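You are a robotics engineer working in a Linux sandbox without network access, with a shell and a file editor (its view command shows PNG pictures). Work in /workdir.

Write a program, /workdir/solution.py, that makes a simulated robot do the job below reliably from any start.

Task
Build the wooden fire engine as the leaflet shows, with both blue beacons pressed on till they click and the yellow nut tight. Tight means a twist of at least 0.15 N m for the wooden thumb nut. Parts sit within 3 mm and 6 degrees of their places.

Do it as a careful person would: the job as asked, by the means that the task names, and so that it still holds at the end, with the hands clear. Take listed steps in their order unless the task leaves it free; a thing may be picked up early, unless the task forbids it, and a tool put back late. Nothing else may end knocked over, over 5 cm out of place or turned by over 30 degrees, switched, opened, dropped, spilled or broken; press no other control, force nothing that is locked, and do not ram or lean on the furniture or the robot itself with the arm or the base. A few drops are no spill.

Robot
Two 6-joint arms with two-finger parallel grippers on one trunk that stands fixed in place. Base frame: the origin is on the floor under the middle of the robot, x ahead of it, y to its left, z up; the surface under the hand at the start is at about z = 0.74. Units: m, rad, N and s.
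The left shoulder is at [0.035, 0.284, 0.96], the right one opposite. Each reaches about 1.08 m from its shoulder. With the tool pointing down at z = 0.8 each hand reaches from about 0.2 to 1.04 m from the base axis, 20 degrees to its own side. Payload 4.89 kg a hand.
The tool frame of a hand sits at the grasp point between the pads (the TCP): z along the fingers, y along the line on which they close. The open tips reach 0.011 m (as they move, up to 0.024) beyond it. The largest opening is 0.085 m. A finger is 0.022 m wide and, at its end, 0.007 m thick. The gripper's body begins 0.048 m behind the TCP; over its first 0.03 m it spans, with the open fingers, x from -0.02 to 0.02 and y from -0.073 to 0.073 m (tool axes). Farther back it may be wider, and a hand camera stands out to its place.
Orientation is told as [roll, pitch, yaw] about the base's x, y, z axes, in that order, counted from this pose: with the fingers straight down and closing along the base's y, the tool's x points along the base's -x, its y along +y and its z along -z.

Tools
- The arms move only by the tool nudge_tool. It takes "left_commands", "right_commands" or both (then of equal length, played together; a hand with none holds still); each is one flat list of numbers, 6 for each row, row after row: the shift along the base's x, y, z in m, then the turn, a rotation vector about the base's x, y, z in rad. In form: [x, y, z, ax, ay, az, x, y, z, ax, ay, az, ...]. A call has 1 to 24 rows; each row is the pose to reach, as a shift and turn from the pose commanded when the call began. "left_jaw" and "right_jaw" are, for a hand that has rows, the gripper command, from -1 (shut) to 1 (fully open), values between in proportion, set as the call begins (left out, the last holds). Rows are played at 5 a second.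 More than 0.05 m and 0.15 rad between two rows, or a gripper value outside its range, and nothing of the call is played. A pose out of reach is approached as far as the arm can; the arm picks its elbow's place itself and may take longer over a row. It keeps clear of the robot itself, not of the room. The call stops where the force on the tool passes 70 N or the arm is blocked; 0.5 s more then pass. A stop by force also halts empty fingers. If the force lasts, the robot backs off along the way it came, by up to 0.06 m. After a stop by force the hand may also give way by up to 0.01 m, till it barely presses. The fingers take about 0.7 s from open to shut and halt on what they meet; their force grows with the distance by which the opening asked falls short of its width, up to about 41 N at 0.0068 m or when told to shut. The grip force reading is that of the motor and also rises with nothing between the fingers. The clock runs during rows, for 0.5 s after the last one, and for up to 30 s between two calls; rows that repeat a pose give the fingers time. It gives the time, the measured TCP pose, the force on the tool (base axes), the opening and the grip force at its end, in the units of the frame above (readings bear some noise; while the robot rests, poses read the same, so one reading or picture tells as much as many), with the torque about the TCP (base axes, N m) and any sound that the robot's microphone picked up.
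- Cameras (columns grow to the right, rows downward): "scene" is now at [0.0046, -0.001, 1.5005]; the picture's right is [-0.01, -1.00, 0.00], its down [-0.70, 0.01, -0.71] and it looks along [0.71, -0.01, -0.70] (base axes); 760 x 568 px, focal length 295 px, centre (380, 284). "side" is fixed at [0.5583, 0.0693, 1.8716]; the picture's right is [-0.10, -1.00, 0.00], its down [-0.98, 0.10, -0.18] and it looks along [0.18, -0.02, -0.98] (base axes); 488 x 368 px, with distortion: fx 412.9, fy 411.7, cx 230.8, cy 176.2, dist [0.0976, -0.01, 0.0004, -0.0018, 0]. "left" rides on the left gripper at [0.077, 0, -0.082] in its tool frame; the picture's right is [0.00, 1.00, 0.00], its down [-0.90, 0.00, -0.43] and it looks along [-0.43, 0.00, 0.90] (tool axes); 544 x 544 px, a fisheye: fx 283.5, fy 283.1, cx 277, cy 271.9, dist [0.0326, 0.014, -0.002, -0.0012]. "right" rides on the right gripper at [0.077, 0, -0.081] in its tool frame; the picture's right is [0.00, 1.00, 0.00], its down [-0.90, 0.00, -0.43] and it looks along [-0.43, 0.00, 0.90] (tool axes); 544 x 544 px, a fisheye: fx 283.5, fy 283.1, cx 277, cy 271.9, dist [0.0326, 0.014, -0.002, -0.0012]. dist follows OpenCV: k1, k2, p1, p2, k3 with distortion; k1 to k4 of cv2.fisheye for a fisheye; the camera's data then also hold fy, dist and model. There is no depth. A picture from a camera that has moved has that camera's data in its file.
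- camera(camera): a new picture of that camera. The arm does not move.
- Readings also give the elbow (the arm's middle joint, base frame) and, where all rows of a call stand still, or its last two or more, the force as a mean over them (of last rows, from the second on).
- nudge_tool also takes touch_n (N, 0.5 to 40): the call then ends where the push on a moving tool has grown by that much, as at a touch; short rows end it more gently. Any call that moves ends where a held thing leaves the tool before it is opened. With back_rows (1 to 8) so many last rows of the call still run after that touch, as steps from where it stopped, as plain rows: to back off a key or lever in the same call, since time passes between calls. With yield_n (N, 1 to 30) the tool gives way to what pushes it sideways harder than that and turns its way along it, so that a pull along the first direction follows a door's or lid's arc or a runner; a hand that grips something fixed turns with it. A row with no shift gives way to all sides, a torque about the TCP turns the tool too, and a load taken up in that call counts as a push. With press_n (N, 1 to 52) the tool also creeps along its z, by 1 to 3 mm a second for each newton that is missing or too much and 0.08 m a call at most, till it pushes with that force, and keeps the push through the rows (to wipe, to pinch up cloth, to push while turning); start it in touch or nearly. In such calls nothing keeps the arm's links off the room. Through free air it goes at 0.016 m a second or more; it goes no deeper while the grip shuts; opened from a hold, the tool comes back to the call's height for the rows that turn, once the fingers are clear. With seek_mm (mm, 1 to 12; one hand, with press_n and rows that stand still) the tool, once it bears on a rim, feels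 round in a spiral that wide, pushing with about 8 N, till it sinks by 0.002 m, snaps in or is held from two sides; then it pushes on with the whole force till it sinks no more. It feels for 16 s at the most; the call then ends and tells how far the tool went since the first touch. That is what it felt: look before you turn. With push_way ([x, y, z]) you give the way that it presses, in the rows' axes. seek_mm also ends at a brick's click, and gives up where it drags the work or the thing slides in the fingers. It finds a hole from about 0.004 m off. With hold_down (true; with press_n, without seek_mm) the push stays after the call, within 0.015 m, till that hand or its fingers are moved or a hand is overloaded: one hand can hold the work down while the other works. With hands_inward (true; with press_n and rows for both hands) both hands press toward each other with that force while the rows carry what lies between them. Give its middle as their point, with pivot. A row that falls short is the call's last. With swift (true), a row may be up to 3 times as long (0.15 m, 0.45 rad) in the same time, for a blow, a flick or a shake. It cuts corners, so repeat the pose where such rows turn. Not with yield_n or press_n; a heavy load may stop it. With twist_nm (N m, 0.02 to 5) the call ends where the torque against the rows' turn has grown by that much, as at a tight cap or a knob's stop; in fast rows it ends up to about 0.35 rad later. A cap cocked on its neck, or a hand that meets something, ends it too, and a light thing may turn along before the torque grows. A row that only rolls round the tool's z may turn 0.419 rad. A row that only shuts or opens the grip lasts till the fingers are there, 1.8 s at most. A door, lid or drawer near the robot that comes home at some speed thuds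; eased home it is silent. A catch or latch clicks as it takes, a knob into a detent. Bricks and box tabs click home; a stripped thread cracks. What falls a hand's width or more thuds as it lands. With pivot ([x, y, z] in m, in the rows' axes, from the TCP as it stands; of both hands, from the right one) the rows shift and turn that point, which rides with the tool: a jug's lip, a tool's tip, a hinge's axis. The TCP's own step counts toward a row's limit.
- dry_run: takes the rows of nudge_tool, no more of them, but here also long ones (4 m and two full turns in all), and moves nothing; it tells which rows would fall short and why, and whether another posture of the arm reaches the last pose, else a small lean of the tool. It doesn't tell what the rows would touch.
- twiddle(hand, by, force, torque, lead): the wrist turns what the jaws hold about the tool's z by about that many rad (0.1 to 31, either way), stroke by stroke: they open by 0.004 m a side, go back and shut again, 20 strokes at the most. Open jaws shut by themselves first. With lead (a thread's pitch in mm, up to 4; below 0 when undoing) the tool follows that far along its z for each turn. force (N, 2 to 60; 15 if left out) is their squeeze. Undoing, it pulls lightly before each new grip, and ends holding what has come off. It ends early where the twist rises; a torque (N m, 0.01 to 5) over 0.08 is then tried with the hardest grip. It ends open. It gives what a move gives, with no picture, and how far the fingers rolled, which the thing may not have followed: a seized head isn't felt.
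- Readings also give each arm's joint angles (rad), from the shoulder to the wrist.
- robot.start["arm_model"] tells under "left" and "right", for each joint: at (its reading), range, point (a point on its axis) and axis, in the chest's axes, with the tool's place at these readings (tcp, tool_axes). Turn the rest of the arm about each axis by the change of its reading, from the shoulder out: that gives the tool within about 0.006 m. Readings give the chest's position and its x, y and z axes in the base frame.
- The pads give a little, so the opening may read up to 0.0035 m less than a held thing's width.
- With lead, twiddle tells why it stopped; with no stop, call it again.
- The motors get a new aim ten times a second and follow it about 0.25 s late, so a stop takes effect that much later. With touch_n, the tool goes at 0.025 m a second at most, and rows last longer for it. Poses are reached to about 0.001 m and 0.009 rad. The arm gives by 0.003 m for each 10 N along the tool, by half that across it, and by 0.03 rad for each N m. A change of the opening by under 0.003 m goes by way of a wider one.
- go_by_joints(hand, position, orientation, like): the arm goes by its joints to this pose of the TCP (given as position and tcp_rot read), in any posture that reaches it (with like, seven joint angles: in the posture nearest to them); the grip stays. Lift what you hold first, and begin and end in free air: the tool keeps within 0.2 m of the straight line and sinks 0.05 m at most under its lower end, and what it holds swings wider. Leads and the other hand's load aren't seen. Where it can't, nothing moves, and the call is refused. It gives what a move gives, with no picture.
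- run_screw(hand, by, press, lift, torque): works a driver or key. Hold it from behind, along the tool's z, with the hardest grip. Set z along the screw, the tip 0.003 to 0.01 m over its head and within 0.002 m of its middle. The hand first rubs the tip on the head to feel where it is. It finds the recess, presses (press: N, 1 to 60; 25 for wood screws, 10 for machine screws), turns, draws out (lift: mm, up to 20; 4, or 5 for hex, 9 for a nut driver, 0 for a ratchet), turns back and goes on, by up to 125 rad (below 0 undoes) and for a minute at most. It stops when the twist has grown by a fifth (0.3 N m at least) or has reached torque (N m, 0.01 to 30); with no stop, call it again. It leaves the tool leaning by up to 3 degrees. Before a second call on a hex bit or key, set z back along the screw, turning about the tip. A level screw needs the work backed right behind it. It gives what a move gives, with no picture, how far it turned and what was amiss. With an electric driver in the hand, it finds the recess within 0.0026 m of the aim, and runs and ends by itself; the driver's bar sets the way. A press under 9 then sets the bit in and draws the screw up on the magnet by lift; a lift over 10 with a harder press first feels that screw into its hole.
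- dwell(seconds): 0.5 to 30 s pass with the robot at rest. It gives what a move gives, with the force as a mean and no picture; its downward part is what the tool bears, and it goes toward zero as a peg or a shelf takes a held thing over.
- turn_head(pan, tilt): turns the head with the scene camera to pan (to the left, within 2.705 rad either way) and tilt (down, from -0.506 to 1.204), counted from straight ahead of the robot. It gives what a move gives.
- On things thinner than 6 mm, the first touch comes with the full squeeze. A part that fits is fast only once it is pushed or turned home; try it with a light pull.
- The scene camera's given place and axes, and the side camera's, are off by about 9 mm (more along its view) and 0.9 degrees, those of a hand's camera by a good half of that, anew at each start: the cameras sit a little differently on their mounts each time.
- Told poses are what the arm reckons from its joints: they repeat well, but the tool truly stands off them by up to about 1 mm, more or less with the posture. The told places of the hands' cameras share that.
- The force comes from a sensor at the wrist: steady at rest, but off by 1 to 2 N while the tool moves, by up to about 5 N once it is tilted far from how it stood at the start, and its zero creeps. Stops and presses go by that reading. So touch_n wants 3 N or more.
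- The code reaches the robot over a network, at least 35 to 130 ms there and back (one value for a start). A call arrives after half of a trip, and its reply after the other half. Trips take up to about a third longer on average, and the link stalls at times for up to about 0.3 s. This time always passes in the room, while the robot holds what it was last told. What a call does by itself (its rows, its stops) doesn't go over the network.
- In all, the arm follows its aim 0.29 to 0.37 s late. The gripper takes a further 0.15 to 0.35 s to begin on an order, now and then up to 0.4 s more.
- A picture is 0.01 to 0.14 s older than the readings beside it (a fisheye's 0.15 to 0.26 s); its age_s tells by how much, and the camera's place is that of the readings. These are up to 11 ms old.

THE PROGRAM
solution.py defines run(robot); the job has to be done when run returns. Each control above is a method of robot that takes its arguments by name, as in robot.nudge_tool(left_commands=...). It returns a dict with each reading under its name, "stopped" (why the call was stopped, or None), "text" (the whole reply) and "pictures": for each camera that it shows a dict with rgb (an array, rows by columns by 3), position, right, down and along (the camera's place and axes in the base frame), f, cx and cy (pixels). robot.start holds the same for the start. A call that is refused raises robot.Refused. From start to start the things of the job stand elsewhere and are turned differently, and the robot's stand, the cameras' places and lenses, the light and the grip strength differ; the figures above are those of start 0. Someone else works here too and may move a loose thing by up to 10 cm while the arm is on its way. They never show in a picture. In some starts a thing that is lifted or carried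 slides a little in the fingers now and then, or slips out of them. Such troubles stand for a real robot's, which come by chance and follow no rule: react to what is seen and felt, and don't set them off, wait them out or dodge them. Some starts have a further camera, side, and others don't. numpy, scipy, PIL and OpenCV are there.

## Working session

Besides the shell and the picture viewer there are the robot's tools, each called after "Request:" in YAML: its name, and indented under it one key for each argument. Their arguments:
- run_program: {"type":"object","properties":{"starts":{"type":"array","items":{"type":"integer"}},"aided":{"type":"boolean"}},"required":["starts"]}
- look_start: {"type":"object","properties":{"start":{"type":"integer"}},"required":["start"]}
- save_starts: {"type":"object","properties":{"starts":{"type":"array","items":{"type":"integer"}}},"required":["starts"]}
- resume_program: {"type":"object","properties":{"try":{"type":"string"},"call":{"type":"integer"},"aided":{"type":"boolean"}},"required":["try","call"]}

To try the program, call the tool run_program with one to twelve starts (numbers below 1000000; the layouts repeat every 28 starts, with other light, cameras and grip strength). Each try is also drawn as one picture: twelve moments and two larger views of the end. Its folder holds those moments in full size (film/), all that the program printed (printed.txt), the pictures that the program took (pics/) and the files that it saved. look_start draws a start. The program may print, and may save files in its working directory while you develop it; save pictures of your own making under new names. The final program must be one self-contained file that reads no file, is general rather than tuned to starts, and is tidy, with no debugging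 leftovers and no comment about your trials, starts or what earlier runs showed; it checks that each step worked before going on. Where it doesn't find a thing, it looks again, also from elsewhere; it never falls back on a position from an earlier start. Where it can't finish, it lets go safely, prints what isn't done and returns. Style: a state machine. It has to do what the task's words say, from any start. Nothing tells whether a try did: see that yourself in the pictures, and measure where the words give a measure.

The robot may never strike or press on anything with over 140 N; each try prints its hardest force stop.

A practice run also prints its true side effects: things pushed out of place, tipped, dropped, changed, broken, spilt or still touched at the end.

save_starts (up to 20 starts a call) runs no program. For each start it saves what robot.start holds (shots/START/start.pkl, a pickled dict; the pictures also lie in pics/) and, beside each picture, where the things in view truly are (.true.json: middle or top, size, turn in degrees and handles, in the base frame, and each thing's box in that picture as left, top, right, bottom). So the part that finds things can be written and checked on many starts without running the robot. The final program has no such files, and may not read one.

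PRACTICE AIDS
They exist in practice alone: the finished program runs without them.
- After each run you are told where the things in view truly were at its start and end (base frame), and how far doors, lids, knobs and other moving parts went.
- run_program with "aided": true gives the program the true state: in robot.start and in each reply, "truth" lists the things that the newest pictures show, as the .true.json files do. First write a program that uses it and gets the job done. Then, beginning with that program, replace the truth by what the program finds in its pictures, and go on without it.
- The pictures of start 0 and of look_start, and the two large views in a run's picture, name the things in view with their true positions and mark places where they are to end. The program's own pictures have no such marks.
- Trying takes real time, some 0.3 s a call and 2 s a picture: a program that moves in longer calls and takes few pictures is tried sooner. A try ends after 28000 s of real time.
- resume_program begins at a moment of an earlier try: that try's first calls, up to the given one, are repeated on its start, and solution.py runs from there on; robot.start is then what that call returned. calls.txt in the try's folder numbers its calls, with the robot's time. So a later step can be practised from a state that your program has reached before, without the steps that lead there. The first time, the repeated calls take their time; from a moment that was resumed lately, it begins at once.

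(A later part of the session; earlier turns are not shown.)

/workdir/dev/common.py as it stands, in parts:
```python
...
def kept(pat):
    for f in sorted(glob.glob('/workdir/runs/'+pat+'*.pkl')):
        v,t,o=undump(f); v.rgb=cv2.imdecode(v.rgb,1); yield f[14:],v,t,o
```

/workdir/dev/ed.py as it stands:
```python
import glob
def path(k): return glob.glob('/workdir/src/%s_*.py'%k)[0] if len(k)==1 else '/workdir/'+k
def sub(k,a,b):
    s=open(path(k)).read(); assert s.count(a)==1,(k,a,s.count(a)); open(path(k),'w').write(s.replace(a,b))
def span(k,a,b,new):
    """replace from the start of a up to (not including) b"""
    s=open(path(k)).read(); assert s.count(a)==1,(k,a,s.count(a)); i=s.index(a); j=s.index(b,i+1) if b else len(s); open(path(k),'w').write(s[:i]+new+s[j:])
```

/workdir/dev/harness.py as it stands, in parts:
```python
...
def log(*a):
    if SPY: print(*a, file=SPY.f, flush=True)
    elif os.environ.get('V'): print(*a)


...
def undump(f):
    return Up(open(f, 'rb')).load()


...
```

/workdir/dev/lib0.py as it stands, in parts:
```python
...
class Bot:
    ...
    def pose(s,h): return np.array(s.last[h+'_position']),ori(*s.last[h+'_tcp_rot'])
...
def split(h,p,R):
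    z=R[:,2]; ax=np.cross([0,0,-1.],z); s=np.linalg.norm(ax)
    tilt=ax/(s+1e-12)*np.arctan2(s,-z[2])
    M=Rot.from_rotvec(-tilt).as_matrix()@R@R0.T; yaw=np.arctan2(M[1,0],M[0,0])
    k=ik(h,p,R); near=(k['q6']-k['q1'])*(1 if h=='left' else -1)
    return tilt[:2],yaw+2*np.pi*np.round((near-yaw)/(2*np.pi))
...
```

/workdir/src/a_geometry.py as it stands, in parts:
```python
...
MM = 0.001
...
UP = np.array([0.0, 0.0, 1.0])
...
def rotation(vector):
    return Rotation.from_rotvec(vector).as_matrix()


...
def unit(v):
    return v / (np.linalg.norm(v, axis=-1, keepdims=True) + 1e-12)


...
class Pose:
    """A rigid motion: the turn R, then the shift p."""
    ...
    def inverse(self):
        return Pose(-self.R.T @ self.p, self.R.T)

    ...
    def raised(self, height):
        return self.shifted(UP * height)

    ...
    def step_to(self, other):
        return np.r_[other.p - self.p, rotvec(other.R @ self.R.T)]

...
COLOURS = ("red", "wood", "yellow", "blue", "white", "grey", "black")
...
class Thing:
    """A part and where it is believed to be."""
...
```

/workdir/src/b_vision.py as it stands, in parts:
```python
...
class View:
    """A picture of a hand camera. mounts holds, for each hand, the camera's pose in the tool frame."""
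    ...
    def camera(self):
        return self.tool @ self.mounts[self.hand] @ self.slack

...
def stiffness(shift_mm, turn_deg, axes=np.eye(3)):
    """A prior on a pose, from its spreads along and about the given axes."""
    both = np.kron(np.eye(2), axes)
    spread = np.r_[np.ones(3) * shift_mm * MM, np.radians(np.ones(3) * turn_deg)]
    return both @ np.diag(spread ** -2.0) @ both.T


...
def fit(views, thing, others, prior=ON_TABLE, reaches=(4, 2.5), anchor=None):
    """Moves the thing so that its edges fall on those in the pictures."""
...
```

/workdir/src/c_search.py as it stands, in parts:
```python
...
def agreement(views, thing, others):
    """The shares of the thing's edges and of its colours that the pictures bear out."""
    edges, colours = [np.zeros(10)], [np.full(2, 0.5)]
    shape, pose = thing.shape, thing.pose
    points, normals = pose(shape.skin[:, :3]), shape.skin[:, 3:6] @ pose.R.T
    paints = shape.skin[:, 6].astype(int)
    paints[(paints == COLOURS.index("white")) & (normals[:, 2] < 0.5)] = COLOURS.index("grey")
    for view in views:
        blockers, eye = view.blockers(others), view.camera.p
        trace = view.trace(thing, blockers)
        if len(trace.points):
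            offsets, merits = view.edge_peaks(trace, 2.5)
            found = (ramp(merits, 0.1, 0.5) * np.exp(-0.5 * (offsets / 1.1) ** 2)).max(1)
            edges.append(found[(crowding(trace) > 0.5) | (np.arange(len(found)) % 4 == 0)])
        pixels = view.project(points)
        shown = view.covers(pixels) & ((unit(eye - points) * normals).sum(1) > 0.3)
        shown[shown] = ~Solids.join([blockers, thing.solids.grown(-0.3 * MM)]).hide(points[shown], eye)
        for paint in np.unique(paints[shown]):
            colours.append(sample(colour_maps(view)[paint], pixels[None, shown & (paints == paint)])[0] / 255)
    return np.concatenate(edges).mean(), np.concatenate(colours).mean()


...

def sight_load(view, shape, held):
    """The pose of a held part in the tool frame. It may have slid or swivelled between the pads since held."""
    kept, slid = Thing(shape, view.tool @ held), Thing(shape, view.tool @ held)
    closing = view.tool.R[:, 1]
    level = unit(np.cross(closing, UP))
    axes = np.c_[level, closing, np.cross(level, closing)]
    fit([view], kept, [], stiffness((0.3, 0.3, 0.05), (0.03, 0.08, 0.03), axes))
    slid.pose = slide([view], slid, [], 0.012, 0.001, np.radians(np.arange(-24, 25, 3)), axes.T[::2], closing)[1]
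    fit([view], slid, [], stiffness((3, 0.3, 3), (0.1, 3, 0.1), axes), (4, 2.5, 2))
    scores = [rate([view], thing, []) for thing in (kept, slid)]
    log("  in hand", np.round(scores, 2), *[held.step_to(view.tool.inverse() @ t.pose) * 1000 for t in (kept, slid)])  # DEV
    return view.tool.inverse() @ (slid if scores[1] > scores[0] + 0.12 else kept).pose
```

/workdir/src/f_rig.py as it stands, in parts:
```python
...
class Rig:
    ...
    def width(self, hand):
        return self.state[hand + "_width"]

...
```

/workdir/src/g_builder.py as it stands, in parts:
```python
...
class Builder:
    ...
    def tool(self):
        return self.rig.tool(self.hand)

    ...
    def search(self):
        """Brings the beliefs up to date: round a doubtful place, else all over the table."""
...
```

```bash
cd /workdir/dev; export OMP_NUM_THREADS=1; python - <<'E'
from ed import *
span('c','def sight_load',None,'''def sight_load(view, shape, held):
    """The pose of a held part in the tool frame. It may have slid down and tipped between the pads since held."""
    closing, before = view.tool.R[:, 1], view.tool @ held
    level = unit(np.cross(closing, UP))
    axes = np.c_[level, closing, np.cross(level, closing)]
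    firm, slid = stiffness((0.3, 0.3, 0.05), (0.03, 0.08, 0.03), axes), stiffness((0.1, 0.3, 1), (0.03, 0.3, 0.03), axes)
    trials = []
    for drop in (0, 2, 4, 6, 8, 11, 14):
        part = Thing(shape, before.raised(-drop * MM))
        fit([view], part, [], slid if drop else firm, (3, 2.5))
        aside, _, sunk = (before.p - part.pose.p) @ axes / MM
        doubt = 0.03 * bool(drop) + 0.005 * abs(sunk) + 0.04 * aside ** 2
        trials.append((agreement([view], part, [])[0] - doubt, view.tool.inverse() @ part.pose))
    log("  in hand", np.round([t[0] for t in trials], 2), held.step_to(max(trials, key=lambda t: t[0])[1]) * 1000)  # DEV
    return max(trials, key=lambda trial: trial[0])[1]
''')
sub('c','''    paints[(paints == COLOURS.index("white")) & (normals[:, 2] < 0.5)] = COLOURS.index("grey")
''','''    paints[paints == COLOURS.index("white")] = COLOURS.index("grey")  # as it looks in the shade
''')
E
cat > hand.py <<'E'
from common import *
import re
rng=np.random.default_rng(0); R={}
for run in sys.argv[1:]:
  for d in sorted(glob.glob('runs/'+run+'*')):
    L=open(d+'/log.txt').read(); seen=Counter()
    for f,v,t,o in kept(d[5:]+'/views/*lookout'):
        n=int(os.path.basename(f).split('_')[0]); seen[t.shape]+=1
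        if seen[t.shape]>2: continue
        b=undump(d+'/at/%d.pkl'%(n-1)); v.fingers=View(dict(f=1,fy=1,cx=1,cy=1,dist=0,rgb=v.rgb),v.hand,v.tool,b.rig.width(v.hand),v.mounts).fingers
        m=re.search(r'#%d camera.*\n.*\n  truly \[([^]]*)\].*tilt (\d+)'%n,L); tz=float(m.group(1).split()[2]) if m else 0
        h=sight_load(v,t.shape,b.held); P0=v.tool@b.held; P=v.tool@h; e=P0.step_to(P)*1000
        if abs(tz)>1.5 or abs(e[2])>1: print(f,'true z',tz,'tilt',m and m.group(2),'est',e[:3],'tilt %.1f'%np.degrees(P.tilt))
        for k in range(2):
            dz=rng.uniform(2,7); c=v.tool(UP*.012); T=Pose(c,rotation(v.tool.R[:,1]*np.radians(rng.uniform(-2,2))))@Pose(-c)
            Q=v.tool@sight_load(v,t.shape,v.tool.inverse()@(T@P).raised(dz*MM)); e=P.step_to(Q)
            R.setdefault(t.shape.name,[]).append((np.linalg.norm(e[:2])*1000,abs(e[2])*1000,np.degrees(np.linalg.norm(e[3:]))))
for k,r in R.items(): print(k,len(r),'median',np.median(r,0),'max',np.max(r,0))
E
time python hand.py 020
```

```text
020_start112/views/183_lookout_beacon.pkl true z 0.8 tilt 1 est [ 0.15 -0.24  1.13] tilt 0.3
020_start113/views/184_lookout_beacon.pkl true z 0.6 tilt 0 est [ 0.17 -0.27  1.42] tilt 0.0
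020_start113/views/416_lookout_ladder.pkl true z -0.1 tilt 0 est [-0.52  0.06  1.01] tilt 0.1
020_start116/views/171_lookout_beacon.pkl true z 0.6 tilt 0 est [ 0.11 -0.18  1.22] tilt 0.5
020_start118/views/131_lookout_wall.pkl true z -2.6 tilt 1 est [ 0.14  0.27 -2.22] tilt 0.3
020_start118/views/220_lookout_beacon.pkl true z 0.2 tilt 1 est [-0.05 -0.16  1.07] tilt 0.1
020_start119/views/082_lookout_firefighter.pkl true z -4.2 tilt 2 est [-0.34  0.24 -3.39] tilt 0.3
020_start122/views/113_lookout_wall.pkl true z -3.6 tilt 0 est [ 0.27 -0.02 -2.87] tilt 0.3
020_start124/views/054_lookout_block.pkl true z -3.3 tilt 1 est [-0.52  0.28 -1.93] tilt 0.5
cab block 24 median [0.25 0.24 0.64] max [0.65 0.86 1.53]
firefighter 32 median [0.86 0.64 0.99] max [1.37 3.22 1.96]
cab wall 20 median [0.46 0.29 0.43] max [1.01 0.65 1.48]
cab roof 16 median [0.2  0.5  0.61] max [0.36 0.81 1.91]
beacon 32 median [0.3  0.27 1.08] max [0.8  2.21 1.97]
water tank 16 median [0.3  0.44 0.43] max [0.78 0.72 1.6 ]
locker 16 median [0.27 0.33 0.34] max [0.59 0.7  0.7 ]
deck board 16 median [0.16 0.34 0.4 ] max [0.26 0.71 1.06]
ladder rest 16 median [0.32 0.27 1.29] max [0.55 0.76 1.87]
turntable ring 12 median [0.23 0.26 0.83] max [0.53 0.69 1.55]
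ladder 10 median [0.25 0.97 0.68] max [0.47 2.13 1.06]
nut 12 median [0.25 0.43 0.95] max [0.58 1.84 1.62]
hose reel 10 median [0.54 0.13 1.3 ] max [0.61 0.23 1.62]
real	0m21.128s
user	0m20.565s
sys	0m0.297s
```

```bash
cd /workdir; ls; wc -l src/*.py; cat mk
```

```text
dev
lg
mk
old
pics
runs
shots
solution.py
src
start0
   522 src/a_geometry.py
   250 src/b_vision.py
   226 src/c_search.py
   324 src/d_planner.py
   197 src/e_world.py
    63 src/f_rig.py
   439 src/g_builder.py
  2021 total
#!/bin/bash
# mk            : dev build;  mk RUN N [extra.py] : dev build resuming;  mk final : clean build
cd /workdir
if [ "$1" = final ]; then cat src/[a-g]_*.py | grep -v '# DEV' > solution.py
else cat src/[a-g]_*.py dev/harness.py > solution.py
  [ -n "$1" ] && echo "RESUME = ('$1', $2)" >> solution.py
  [ -n "$3" ] && cat $3 >> solution.py
fi
OMP_NUM_THREADS=1 python -c "exec(open('solution.py').read())"
```

```bash
cd /workdir; cat src/g_builder.py
```

```text
# ----------------------------------------------------------------------------------------- the state machine

State = enum.Enum("State", "SURVEY SEARCH CHOOSE APPROACH GRASP CARRY ALIGN LOWER RELEASE CHECK PRESS SCREW "
                           "SET_DOWN RECOVER INSPECT FINISH")

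# For the left hand: the TCP's place, its lean away from the robot and its yaw. The right hand mirrors them.
SWEEP = (((0.76, 0.52, 1.0), 0, 0), ((0.78, 0.30, 0.99), 0, 1.1), ((0.80, 0.10, 1.0), 0, -0.2),
         ((0.86, 0.24, 0.99), 0, -1.57), ((0.88, 0.08, 1.0), 0.3, -2.9), ((0.96, 0.32, 1.0), 0.35, -2.8),
         ((0.97, 0.56, 1.0), 0.35, -2.6))
CLOSE_UPS = (((-0.01, 0.12, 0.18), 0.3, -3.0), ((0, 0.1, 0.18), 0.3, -1.57), ((-0.02, 0.1, 0.18), 0.2, 0))
PARKED = (0.5, 0.5, 1.08)

SIDE_PUSH, CLICK_PUSH = 0.6, 9.0  # N: a part is off centre; the most that a beacon is pressed with
BEARING, TIGHTENED = 0.06, 0.2    # N m: the nut has come down on the ladder; it is tight with a margin
FEELERS = [0 * UP] * 2 + [spin(k * 2 * np.pi / 5)[:, 1] * 2.2 * MM for k in range(5)]  # offsets to try in turn
MOST_SETBACKS = 8  # for one step


class PartLost(Exception):
    """The part has left the fingers."""


class Builder:
    """Each state has a method of its name that does its work, checks the outcome and returns the next state."""

    def __init__(self, robot):
        self.rig, self.world = Rig(robot), World()
        self.hand = HANDS[1]     # the hand at work; the other one is parked
        self.job = None          # the transfer under way
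        self.seating = False     # whether it ends on the engine
        self.held = None         # the part's pose in the tool frame while it is held
        self.seat = None         # the pose on the engine that it is bound for
        self.misses = 0          # how often it has missed its dowel since it was picked up
        self.seen = None         # the pose in which the last check found the part
        self.turned = 0.0        # how far the nut has been turned
        self.tight = False       # whether it is tight
        self.doubts = []         # places where something isn't as believed
        self.searched = False    # whether the surroundings have just been looked over
        self.setbacks = Counter()

    def run(self):
        state = State.SURVEY
        state = getattr(self, "resume", state)  # DEV
        while state:
            trace_state(self, state)  # DEV
            try:
                state = getattr(self, state.name.lower())()
            except PartLost:
                state = State.RECOVER
            except Exception as error:
                log(__import__("traceback").format_exc())  # DEV
                onward = State.SEARCH if self.world.engine else State.SURVEY
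                state = None if state is State.FINISH else self.setback(f"{state.name} failed: {error!r}", onward)

    @property
    def step(self):
        return STEPS[self.world.built]

    @property
    def tool(self):
        return self.rig.tool(self.hand)

    @property
    def load(self):
        return self.job.thing if self.held else None

    @property
    def body(self):
        """All that rides with the tool."""
        return laden(self.job.grasp.width, self.load.shape, self.held) if self.held else gripper_solids(WIDEST)

    def setback(self, what, state):
        """Notes that something went wrong; goes on to the state unless that has happened too often."""
        print(f"step {self.world.built + 1}: {what}")
        log("SETBACK", what)  # DEV
        self.setbacks[self.world.built] += 1
        return state if self.setbacks[self.world.built] <= MOST_SETBACKS else State.FINISH

    # Moving

    def play(self, poses, **options):
        stopped = self.rig.play(self.hand, poses, **options)
        if self.held and self.rig.width(self.hand) < self.job.grasp.width - 4 * MM:
            raise PartLost
        return stopped

    def move(self, pose, pace=0.04, rest=2, **options):
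        """Goes straight to the pose, by pace a row, and rests there for some rows."""
        return self.play(between(self.hand, self.tool, pose, pace) + [pose] * rest, **options)

    def travel(self, pose, **options):
        """Goes over everything to the pose, and tells whether it got there."""
        way = route(self.hand, self.tool, pose, self.body, self.world.space(self.load))
        return bool(way) and not self.play(way + way[-1:] * 2, **options)

    def park(self):
        pose = Pose(np.multiply(PARKED, (1, SIDE[self.hand], 1)), DOWN)
        if not self.travel(pose):
            self.move(leant_into_reach(self.hand, self.tool.raised(pose.p[2] - self.tool.p[2])), touch_n=15)
            self.move(pose)

    def use(self, hand):
        if hand != self.hand:
            self.park()
            self.hand = hand

    def feel(self, pose):
        """Goes to a pose close by and tells the wrench at rest."""
        self.play([pose] * 5)
        return self.rig.wrench(self.hand)

    # Looking

    def look(self):
        view = self.rig.look(self.hand)
        if self.held:
            before = self.held  # DEV
            self.held = sight_load(view, self.load.shape, self.held)
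            report_hand(self, before)  # DEV
            view.fingers = Solids.join([view.fingers, self.load.shape.solids.at(view.tool @ self.held)])
        return view

    def tour(self, stops, origin=0):
        """Views from the stops, with both hands unless one holds a part."""
        views = []
        for hand in [self.hand] if self.held else [self.hand, OTHER[self.hand]]:
            self.use(hand)
            side, cant = SIDE[hand], 0.4 * (stops is CLOSE_UPS)
            for place, lean, yaw in stops:
                if self.travel(Pose(origin + np.multiply(place, (1, side, 1)), tool_axes(-cant * lean * side, -lean, yaw * side))):
                    views.append(self.look())
        return views

    def look_round(self, point):
        """Views of a place on the table from several sides."""
        if not self.held and SIDE[self.hand] * point[1] < 0:
            self.use(OTHER[self.hand])
        poses = outlooks(self.hand, np.r_[point[:2], TABLE], self.body, self.world.space(self.load))
        return [self.look() for pose in poses if self.travel(pose)]

    # States

    def survey(self):
        """Finds the chassis, calibrates the hand cameras on it and finds all else."""
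        self.use(OTHER[self.hand])
        self.rig.mounts.update(self.rig.told_mounts)
        world, views = self.world, self.tour(SWEEP)
        chassis = find_large(Plan(views, [], cell=5 * MM), engine_shape(0), 3)
        if chassis is None:
            return self.setback("the chassis isn't to be seen", State.SURVEY)
        views += self.tour(CLOSE_UPS, chassis.pose.p)
        calibrate(views, chassis)
        ratings = [rate([view], chassis, []) for view in views if plainly_shown(view, chassis, [])]
        log("chassis", np.round(ratings, 2))  # DEV
        if len(ratings) < 4 or np.percentile(ratings, 15) < DOUBTFUL:
            return self.setback("the pictures of the chassis don't agree", State.SURVEY)
        world.engine = chassis
        world.find_fixtures(views)
        world.loose = find_parts(views, world.missing(), world.things())
        adjust(views, [chassis, *world.loose], (4, 2.5, 2))
        world.mark_table()
        report_survey(self)  # DEV
        return State.SEARCH if world.missing() else State.CHOOSE

    def search(self):
        """Brings the beliefs up to date: round a doubtful place, else all over the table."""
        world = self.world
        place = self.doubts.pop() if self.doubts else None
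        views = self.tour(SWEEP) if place is None else self.look_round(place)
        area = WORK_AREA if place is None else place[:2] + [[-0.22], [0.22]]
        engine_found = world.update(views, area, self.load)
        self.searched = True
        report_survey(self)  # DEV
        if self.doubts or (place is not None and (world.missing(self.load) or not engine_found)):
            return State.SEARCH
        if not engine_found:
            return self.setback("the engine isn't to be seen", State.SEARCH)
        return State.CARRY if self.held else State.CHOOSE

    def choose(self):
        """Plans the next transfer."""
        if self.rig.clicks < len(self.world.beacons()):
            return State.PRESS
        if self.world.built == len(STEPS):
            return State.INSPECT
        if all(thing.shape is not self.step.shape for thing in self.world.loose):
            return self.setback(f"the {self.step.shape.name} isn't to be seen", State.SEARCH)
        self.job, self.seating = self.world.next_job()
        if self.job is None:
            self.doubts += [thing.middle for thing in self.world.loose if thing.shape is self.step.shape]
            return self.setback(f"no hand gets at the {self.step.shape.name}", State.SEARCH)
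        report_job(self)  # DEV
        return State.APPROACH

    def approach(self):
        """Goes over the part and makes sure that it and its neighbours still lie as believed."""
        world, job, part = self.world, self.job, self.job.thing
        self.use(job.hand)
        part.pose = job.source
        if not self.travel((part.pose @ job.grasp.tool).raised(part.height + 0.025), width=job.opening):
            return self.setback(f"no way to the {part.shape.name}", State.SEARCH)
        views = [self.look()]
        keep(views[0], "hover", part, world.things(part))  # DEV
        near = [thing for thing in (world.engine, *world.loose)
                if thing is not part and thing.solids.gap(part.middle[None], 0.15) < 0.15]
        moved = [] if self.searched else world.gone(views, near)
        if not world.track(views, part) and not self.searched:
            moved = [part]
        self.searched = False
        if moved:
            self.doubts.append(moved[0].middle)
            return self.setback(f"the {moved[0].shape.name} isn't where it was", State.SEARCH)
        shift = job.source.step_to(part.pose)
        if np.linalg.norm(shift[:3]) > 4 * MM or abs(shift[5]) > 0.1:
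            return self.setback(f"the {part.shape.name} has shifted", State.CHOOSE)
        return State.GRASP

    def grasp(self):
        """Comes down round the part, shuts the fingers and lifts it."""
        job, part = self.job, self.job.thing
        pick = settled(part) @ job.grasp.tool
        over = leant_into_reach(self.hand, pick.raised(part.height + 0.015))
        self.move(over)
        self.move(pick, 0.003, touch_n=4)
        if np.linalg.norm(self.tool.p - pick.p) < 3 * MM:
            self.play([self.tool] * 5, width=0)
            if abs(self.rig.width(self.hand) - job.grasp.width) < 3 * MM:
                self.held, self.misses = squared(self.tool.inverse() @ settled(part), job.grasp.tool.inverse()), 0
                self.world.loose.remove(part)
                if job.slide.any():
                    self.move(pick.shifted(job.slide), 0.005, 0)
                self.move(pick.shifted(job.slide).raised(0.025), 0.01, 0)
                return State.CARRY if self.seating else State.SET_DOWN
            self.play([self.tool] * 5, width=max(job.opening, self.rig.width(self.hand) + 4 * MM))
        self.move(over, 0.01)
        self.doubts.append(part.middle)
        return self.setback(f"no proper hold on the {part.shape.name}", State.SEARCH)

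    def carry(self):
        """Takes the part to a place from which its dowels can be seen."""
        world, sink = self.world, self.step.entries.max()
        goal = world.goal_for(self.hand, self.job, self.held, world.seats(), sink)
        if goal:
            self.seat = world.engine.pose.inverse() @ goal
            entry = goal.raised(sink + 5 * MM) @ self.held.inverse()
            if self.travel(lookout(self.hand, entry, self.body, world.engine.pose(self.step.tips), world.engine, world.space())):
                return State.ALIGN
        return self.setback(f"the {self.load.shape.name} can't get to its seat as it is held", State.SET_DOWN)

    def align(self):
        """Sets the part just over its dowels, by sight."""
        world, rise = self.world, self.step.entries.max() + 5 * MM
        views = [self.look()]
        keep(views[-1], "lookout", Thing(self.load.shape, self.tool @ self.held), world.things())  # DEV
        if not world.track(views, world.engine):
            self.doubts.append(world.engine.middle)
            return self.setback("the engine isn't where it was", State.SEARCH)
        if not self.travel((world.guided(views) @ self.seat).raised(rise) @ self.held.inverse()):
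            return self.setback("no way to the seat", State.SET_DOWN)
        views.append(self.look())
        keep(views[-1], "entry", Thing(self.load.shape, self.tool @ self.held), world.things())  # DEV
        entry = (world.guided(views) @ self.seat.shifted(FEELERS[self.misses])).raised(rise - 2 * MM) @ self.held.inverse()
        for _ in range(3):
            self.move(entry)
            log("  entry error", self.tool.step_to(entry) * 1000)  # DEV
            if np.linalg.norm((self.tool.p - entry.p)[:2]) < 0.6 * MM:
                break
        return State.LOWER

    def height(self):
        """How high the held part is over its seat."""
        return (self.tool @ self.held).p[2] - TABLE - self.seat.p[2]

    def give_way(self, tare):
        """Yields to what pushes the part sideways or twists it, and tells the upward push that is left."""
        met = self.step.entries > min(self.height() - 2 * MM, self.step.entries.max() - MM)
        point = self.world.engine.pose(self.step.tips[met].mean(0))
        point[2] = (self.tool @ self.held).p[2]
        for attempt in range(3):
            push, twist = self.rig.contact(self.hand, point, tare)
            log("  h %.1f" % (self.height() * 1000) if not attempt else "    gave", push, "%.2f" % twist)  # DEV
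            if attempt == 2 or self.height() < self.step.perch + MM or self.clicked():
                break
            if attempt == 0 and met.sum() > 1 and abs(twist) > 0.04:
                self.feel(self.tool.swung(np.radians(0.5) * np.sign(twist), point))
            elif np.linalg.norm(push[:2]) > SIDE_PUSH:
                self.feel(self.tool.shifted(unit(push * (1, 1, 0)) * MM))
            else:
                break
        return push[2]

    def clicked(self):
        """Whether the part in hand is a beacon that has just clicked on."""
        return self.step.shape is BEACON and self.rig.clicks > len(self.world.beacons())

    def lower(self):
        """Feels the part down to its seat, by single millimetres where it meets a dowel."""
        step = self.step
        levels = np.r_[step.entries, step.perch, -0.01]
        overhang = np.linalg.norm((self.world.engine.pose(step.tips) - self.tool.p)[:, :2], axis=1).max()
        most = 1.3 if overhang > 0.035 else 2.2  # a harder push would swivel the part between the pads
        tare = self.feel(self.tool)
        for _ in range(50):
            clear = self.height() - levels[levels < self.height() + 2.5 * MM].max()
            if clear > 4 * MM and not self.move(self.tool.raised(2 * MM - clear), 0.002, 0, touch_n=4):
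                wrench = self.feel(self.tool)
            else:
                wrench = self.feel(self.tool.raised(-MM))
            if np.linalg.norm((wrench - tare)[3:]) < 0.035 and np.linalg.norm((wrench - tare)[:3]) < 0.8:
                tare[:3] = wrench[:3]
            presses = step.shape is BEACON and self.height() < step.entries[0] - 3 * MM
            if self.give_way(tare) > (CLICK_PUSH if presses else most) or self.clicked() or self.height() < -5 * MM:
                break
        report_lower(self)  # DEV
        if self.clicked() or self.height() < max(step.perch + 2.2 * MM, step.entries.min() - 5 * MM):
            return State.RELEASE
        self.move(self.tool.raised(step.entries.max() + 6 * MM - self.height()), 0.004)
        self.misses += 1
        if self.misses < len(FEELERS):
            return State.CARRY
        return self.setback(f"the {self.load.shape.name} won't go on", State.SET_DOWN)

    def withdraw(self, opening):
        """Opens the fingers and takes them up clear of the engine."""
        self.held = None
        self.play([self.tool] * 4, width=opening)
        self.move(leant_into_reach(self.hand, self.tool.raised(self.step.entries.max() + 0.012)), 0.012, 0)
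        self.move(leant_into_reach(self.hand, self.tool.raised(0.03)), 0.015)

    def release(self):
        """Lets go of the seated part."""
        self.withdraw(self.job.grasp.width + LET_GO)
        return State.CHECK

    def check(self):
        """Makes sure by sight that the part is on its seat."""
        world, step, views = self.world, self.step, [self.look()]
        report_check(self, views)  # DEV
        place, height = world.engine.pose(step.seat.p), max(step.perch - self.turned * PITCH / (2 * np.pi), 0)
        self.seen = world.track(views, world.engine) and world.on_seat(views, step, height)
        if not self.seen:
            views += self.look_round(place)
            self.seen = world.track(views, world.engine) and world.on_seat(views, step, height)
        if not self.seen:
            self.doubts.append(place)
            return self.setback(f"the {step.shape.name} isn't on its seat", State.SEARCH)
        if step.shape is NUT and not self.tight:
            return State.SCREW
        world.advance()
        return State.CHOOSE

    def press(self):
        """Presses the beacons home with the shut finger tips."""
        for top in self.world.beacons():
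            self.use(min(HANDS, key=lambda hand: posture(hand, top, DOWN)[0]))
            R = leant_into_reach(self.hand, Pose(top + 0.05 * UP, DOWN)).R
            pose = Pose(top - tip_reach(0) * R[:, 2], R)
            if self.rig.clicks < len(self.world.beacons()) and self.travel(pose.raised(0.02), width=0):
                self.move(pose.raised(-6 * MM), MM, 0, touch_n=CLICK_PUSH)
                self.move(self.tool.raised(0.02), 0.004)
        if self.rig.clicks < len(self.world.beacons()):
            return self.setback("a beacon hasn't clicked", State.CHOOSE)
        return State.CHOOSE

    def screw(self):
        """Turns the nut by one stroke: briskly while it runs free, notch by notch once it bears."""
        axis, opening = self.world.engine.pose(self.step.seat.p), NUT.size[0] + 0.014
        hand, poses = stroke(Pose(axis, spin(self.seen.yaw)), self.world.space())
        self.use(hand or self.hand)
        if not hand or not self.travel(leant_into_reach(hand, poses[0].raised(0.035)), width=opening):
            return self.setback("no hand gets at the nut", State.CHECK)
        self.move(poses[0], 0.004, touch_n=5)
        tare, twists, k, sink = self.feel(poses[0]), [0.0], 0, 0.0
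        self.play([self.tool] * 5, width=0)
        while k + 1 < len(poses) and not self.tight and sum(twist > BEARING for twist in twists) < 10:
            rows = poses[k + 1:k + 2 if twists[-1] > BEARING else k + 25]
            self.play([pose.raised(-sink) for pose in rows], twist_nm=BEARING + 0.02)
            k += 1 + int(np.argmin([np.linalg.norm(self.tool.step_to(pose)[3:]) for pose in rows]))
            self.feel(poses[k].raised(-sink))
            push, twist = self.rig.contact(hand, axis + 0.01 * UP, tare)
            log("  notch", k, push, "%.3f" % twist)  # DEV
            twists.append(twist)
            sink += MM * (twist > BEARING and push[2] < 2.5)  # a light press keeps the engine from turning along
            self.tight = min(twists[-2:]) > TIGHTENED
        self.turned += k * NOTCH
        BRIEF.append("T%.2f" % twists[-1])  # DEV
        self.withdraw(opening)
        if not self.tight and (k + 1 < len(poses) or self.turned * PITCH / (2 * np.pi) > 2 * self.step.perch):
            return self.setback("the nut doesn't come tight", State.CHECK)
        return State.CHECK

    def set_down(self):
        """Puts the held part upright on a free stretch of the table."""
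        world, part = self.world, self.load
        spots, costs = world.spots(part)
        goal = (not self.seating and world.goal_for(self.hand, self.job, self.held, [self.job.goal])
                or world.goal_for(self.hand, self.job, self.held, spots, surcharge=costs)
                or self.job.source.shifted(self.job.slide))
        tool = goal @ self.held.inverse()
        self.travel(tool.raised(0.012))
        self.move(self.tool.raised(tool.p[2] - self.tool.p[2] - 3 * MM), 0.0015, 0, touch_n=3)
        part.pose = self.tool @ self.held
        part.pose, self.held = settled(part), None
        world.loose.append(part)
        self.play([self.tool] * 4, width=self.job.grasp.width + LET_GO)
        self.move(self.tool.raised(0.035), 0.012, 0)
        return State.CHOOSE

    def recover(self):
        """After a part has slipped out of the fingers."""
        self.doubts.append(self.tool.p)
        self.held = None
        self.move(leant_into_reach(self.hand, self.tool.raised(0.03)), 0.01, width=self.job.opening)
        return self.setback(f"the {self.job.thing.shape.name} slipped out of the fingers", State.SEARCH)

    def inspect(self):
        """Looks the finished engine over from both sides."""
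        world = self.world
        views = self.tour(CLOSE_UPS, world.engine.pose.p + 0.02 * UP)
        world.track(views, world.engine)
        for step in STEPS:
            part = Thing(step.shape, world.engine.pose @ step.seat)
            if not world.on_seat(nearest_views(views, part), step):
                print(f"The last look doesn't bear out that the {step.shape.name} is in place.")
        return State.FINISH

    def finish(self):
        """Lets go safely, clears the hands and tells what is left undone."""
        if self.held:
            self.set_down()
        self.park()
        undone = [step.shape.name for step in STEPS[self.world.built:]]
        print("Not done: " + ", ".join(undone) if undone else "The fire engine is built.")


def run(robot):
    Builder(robot).run()
```

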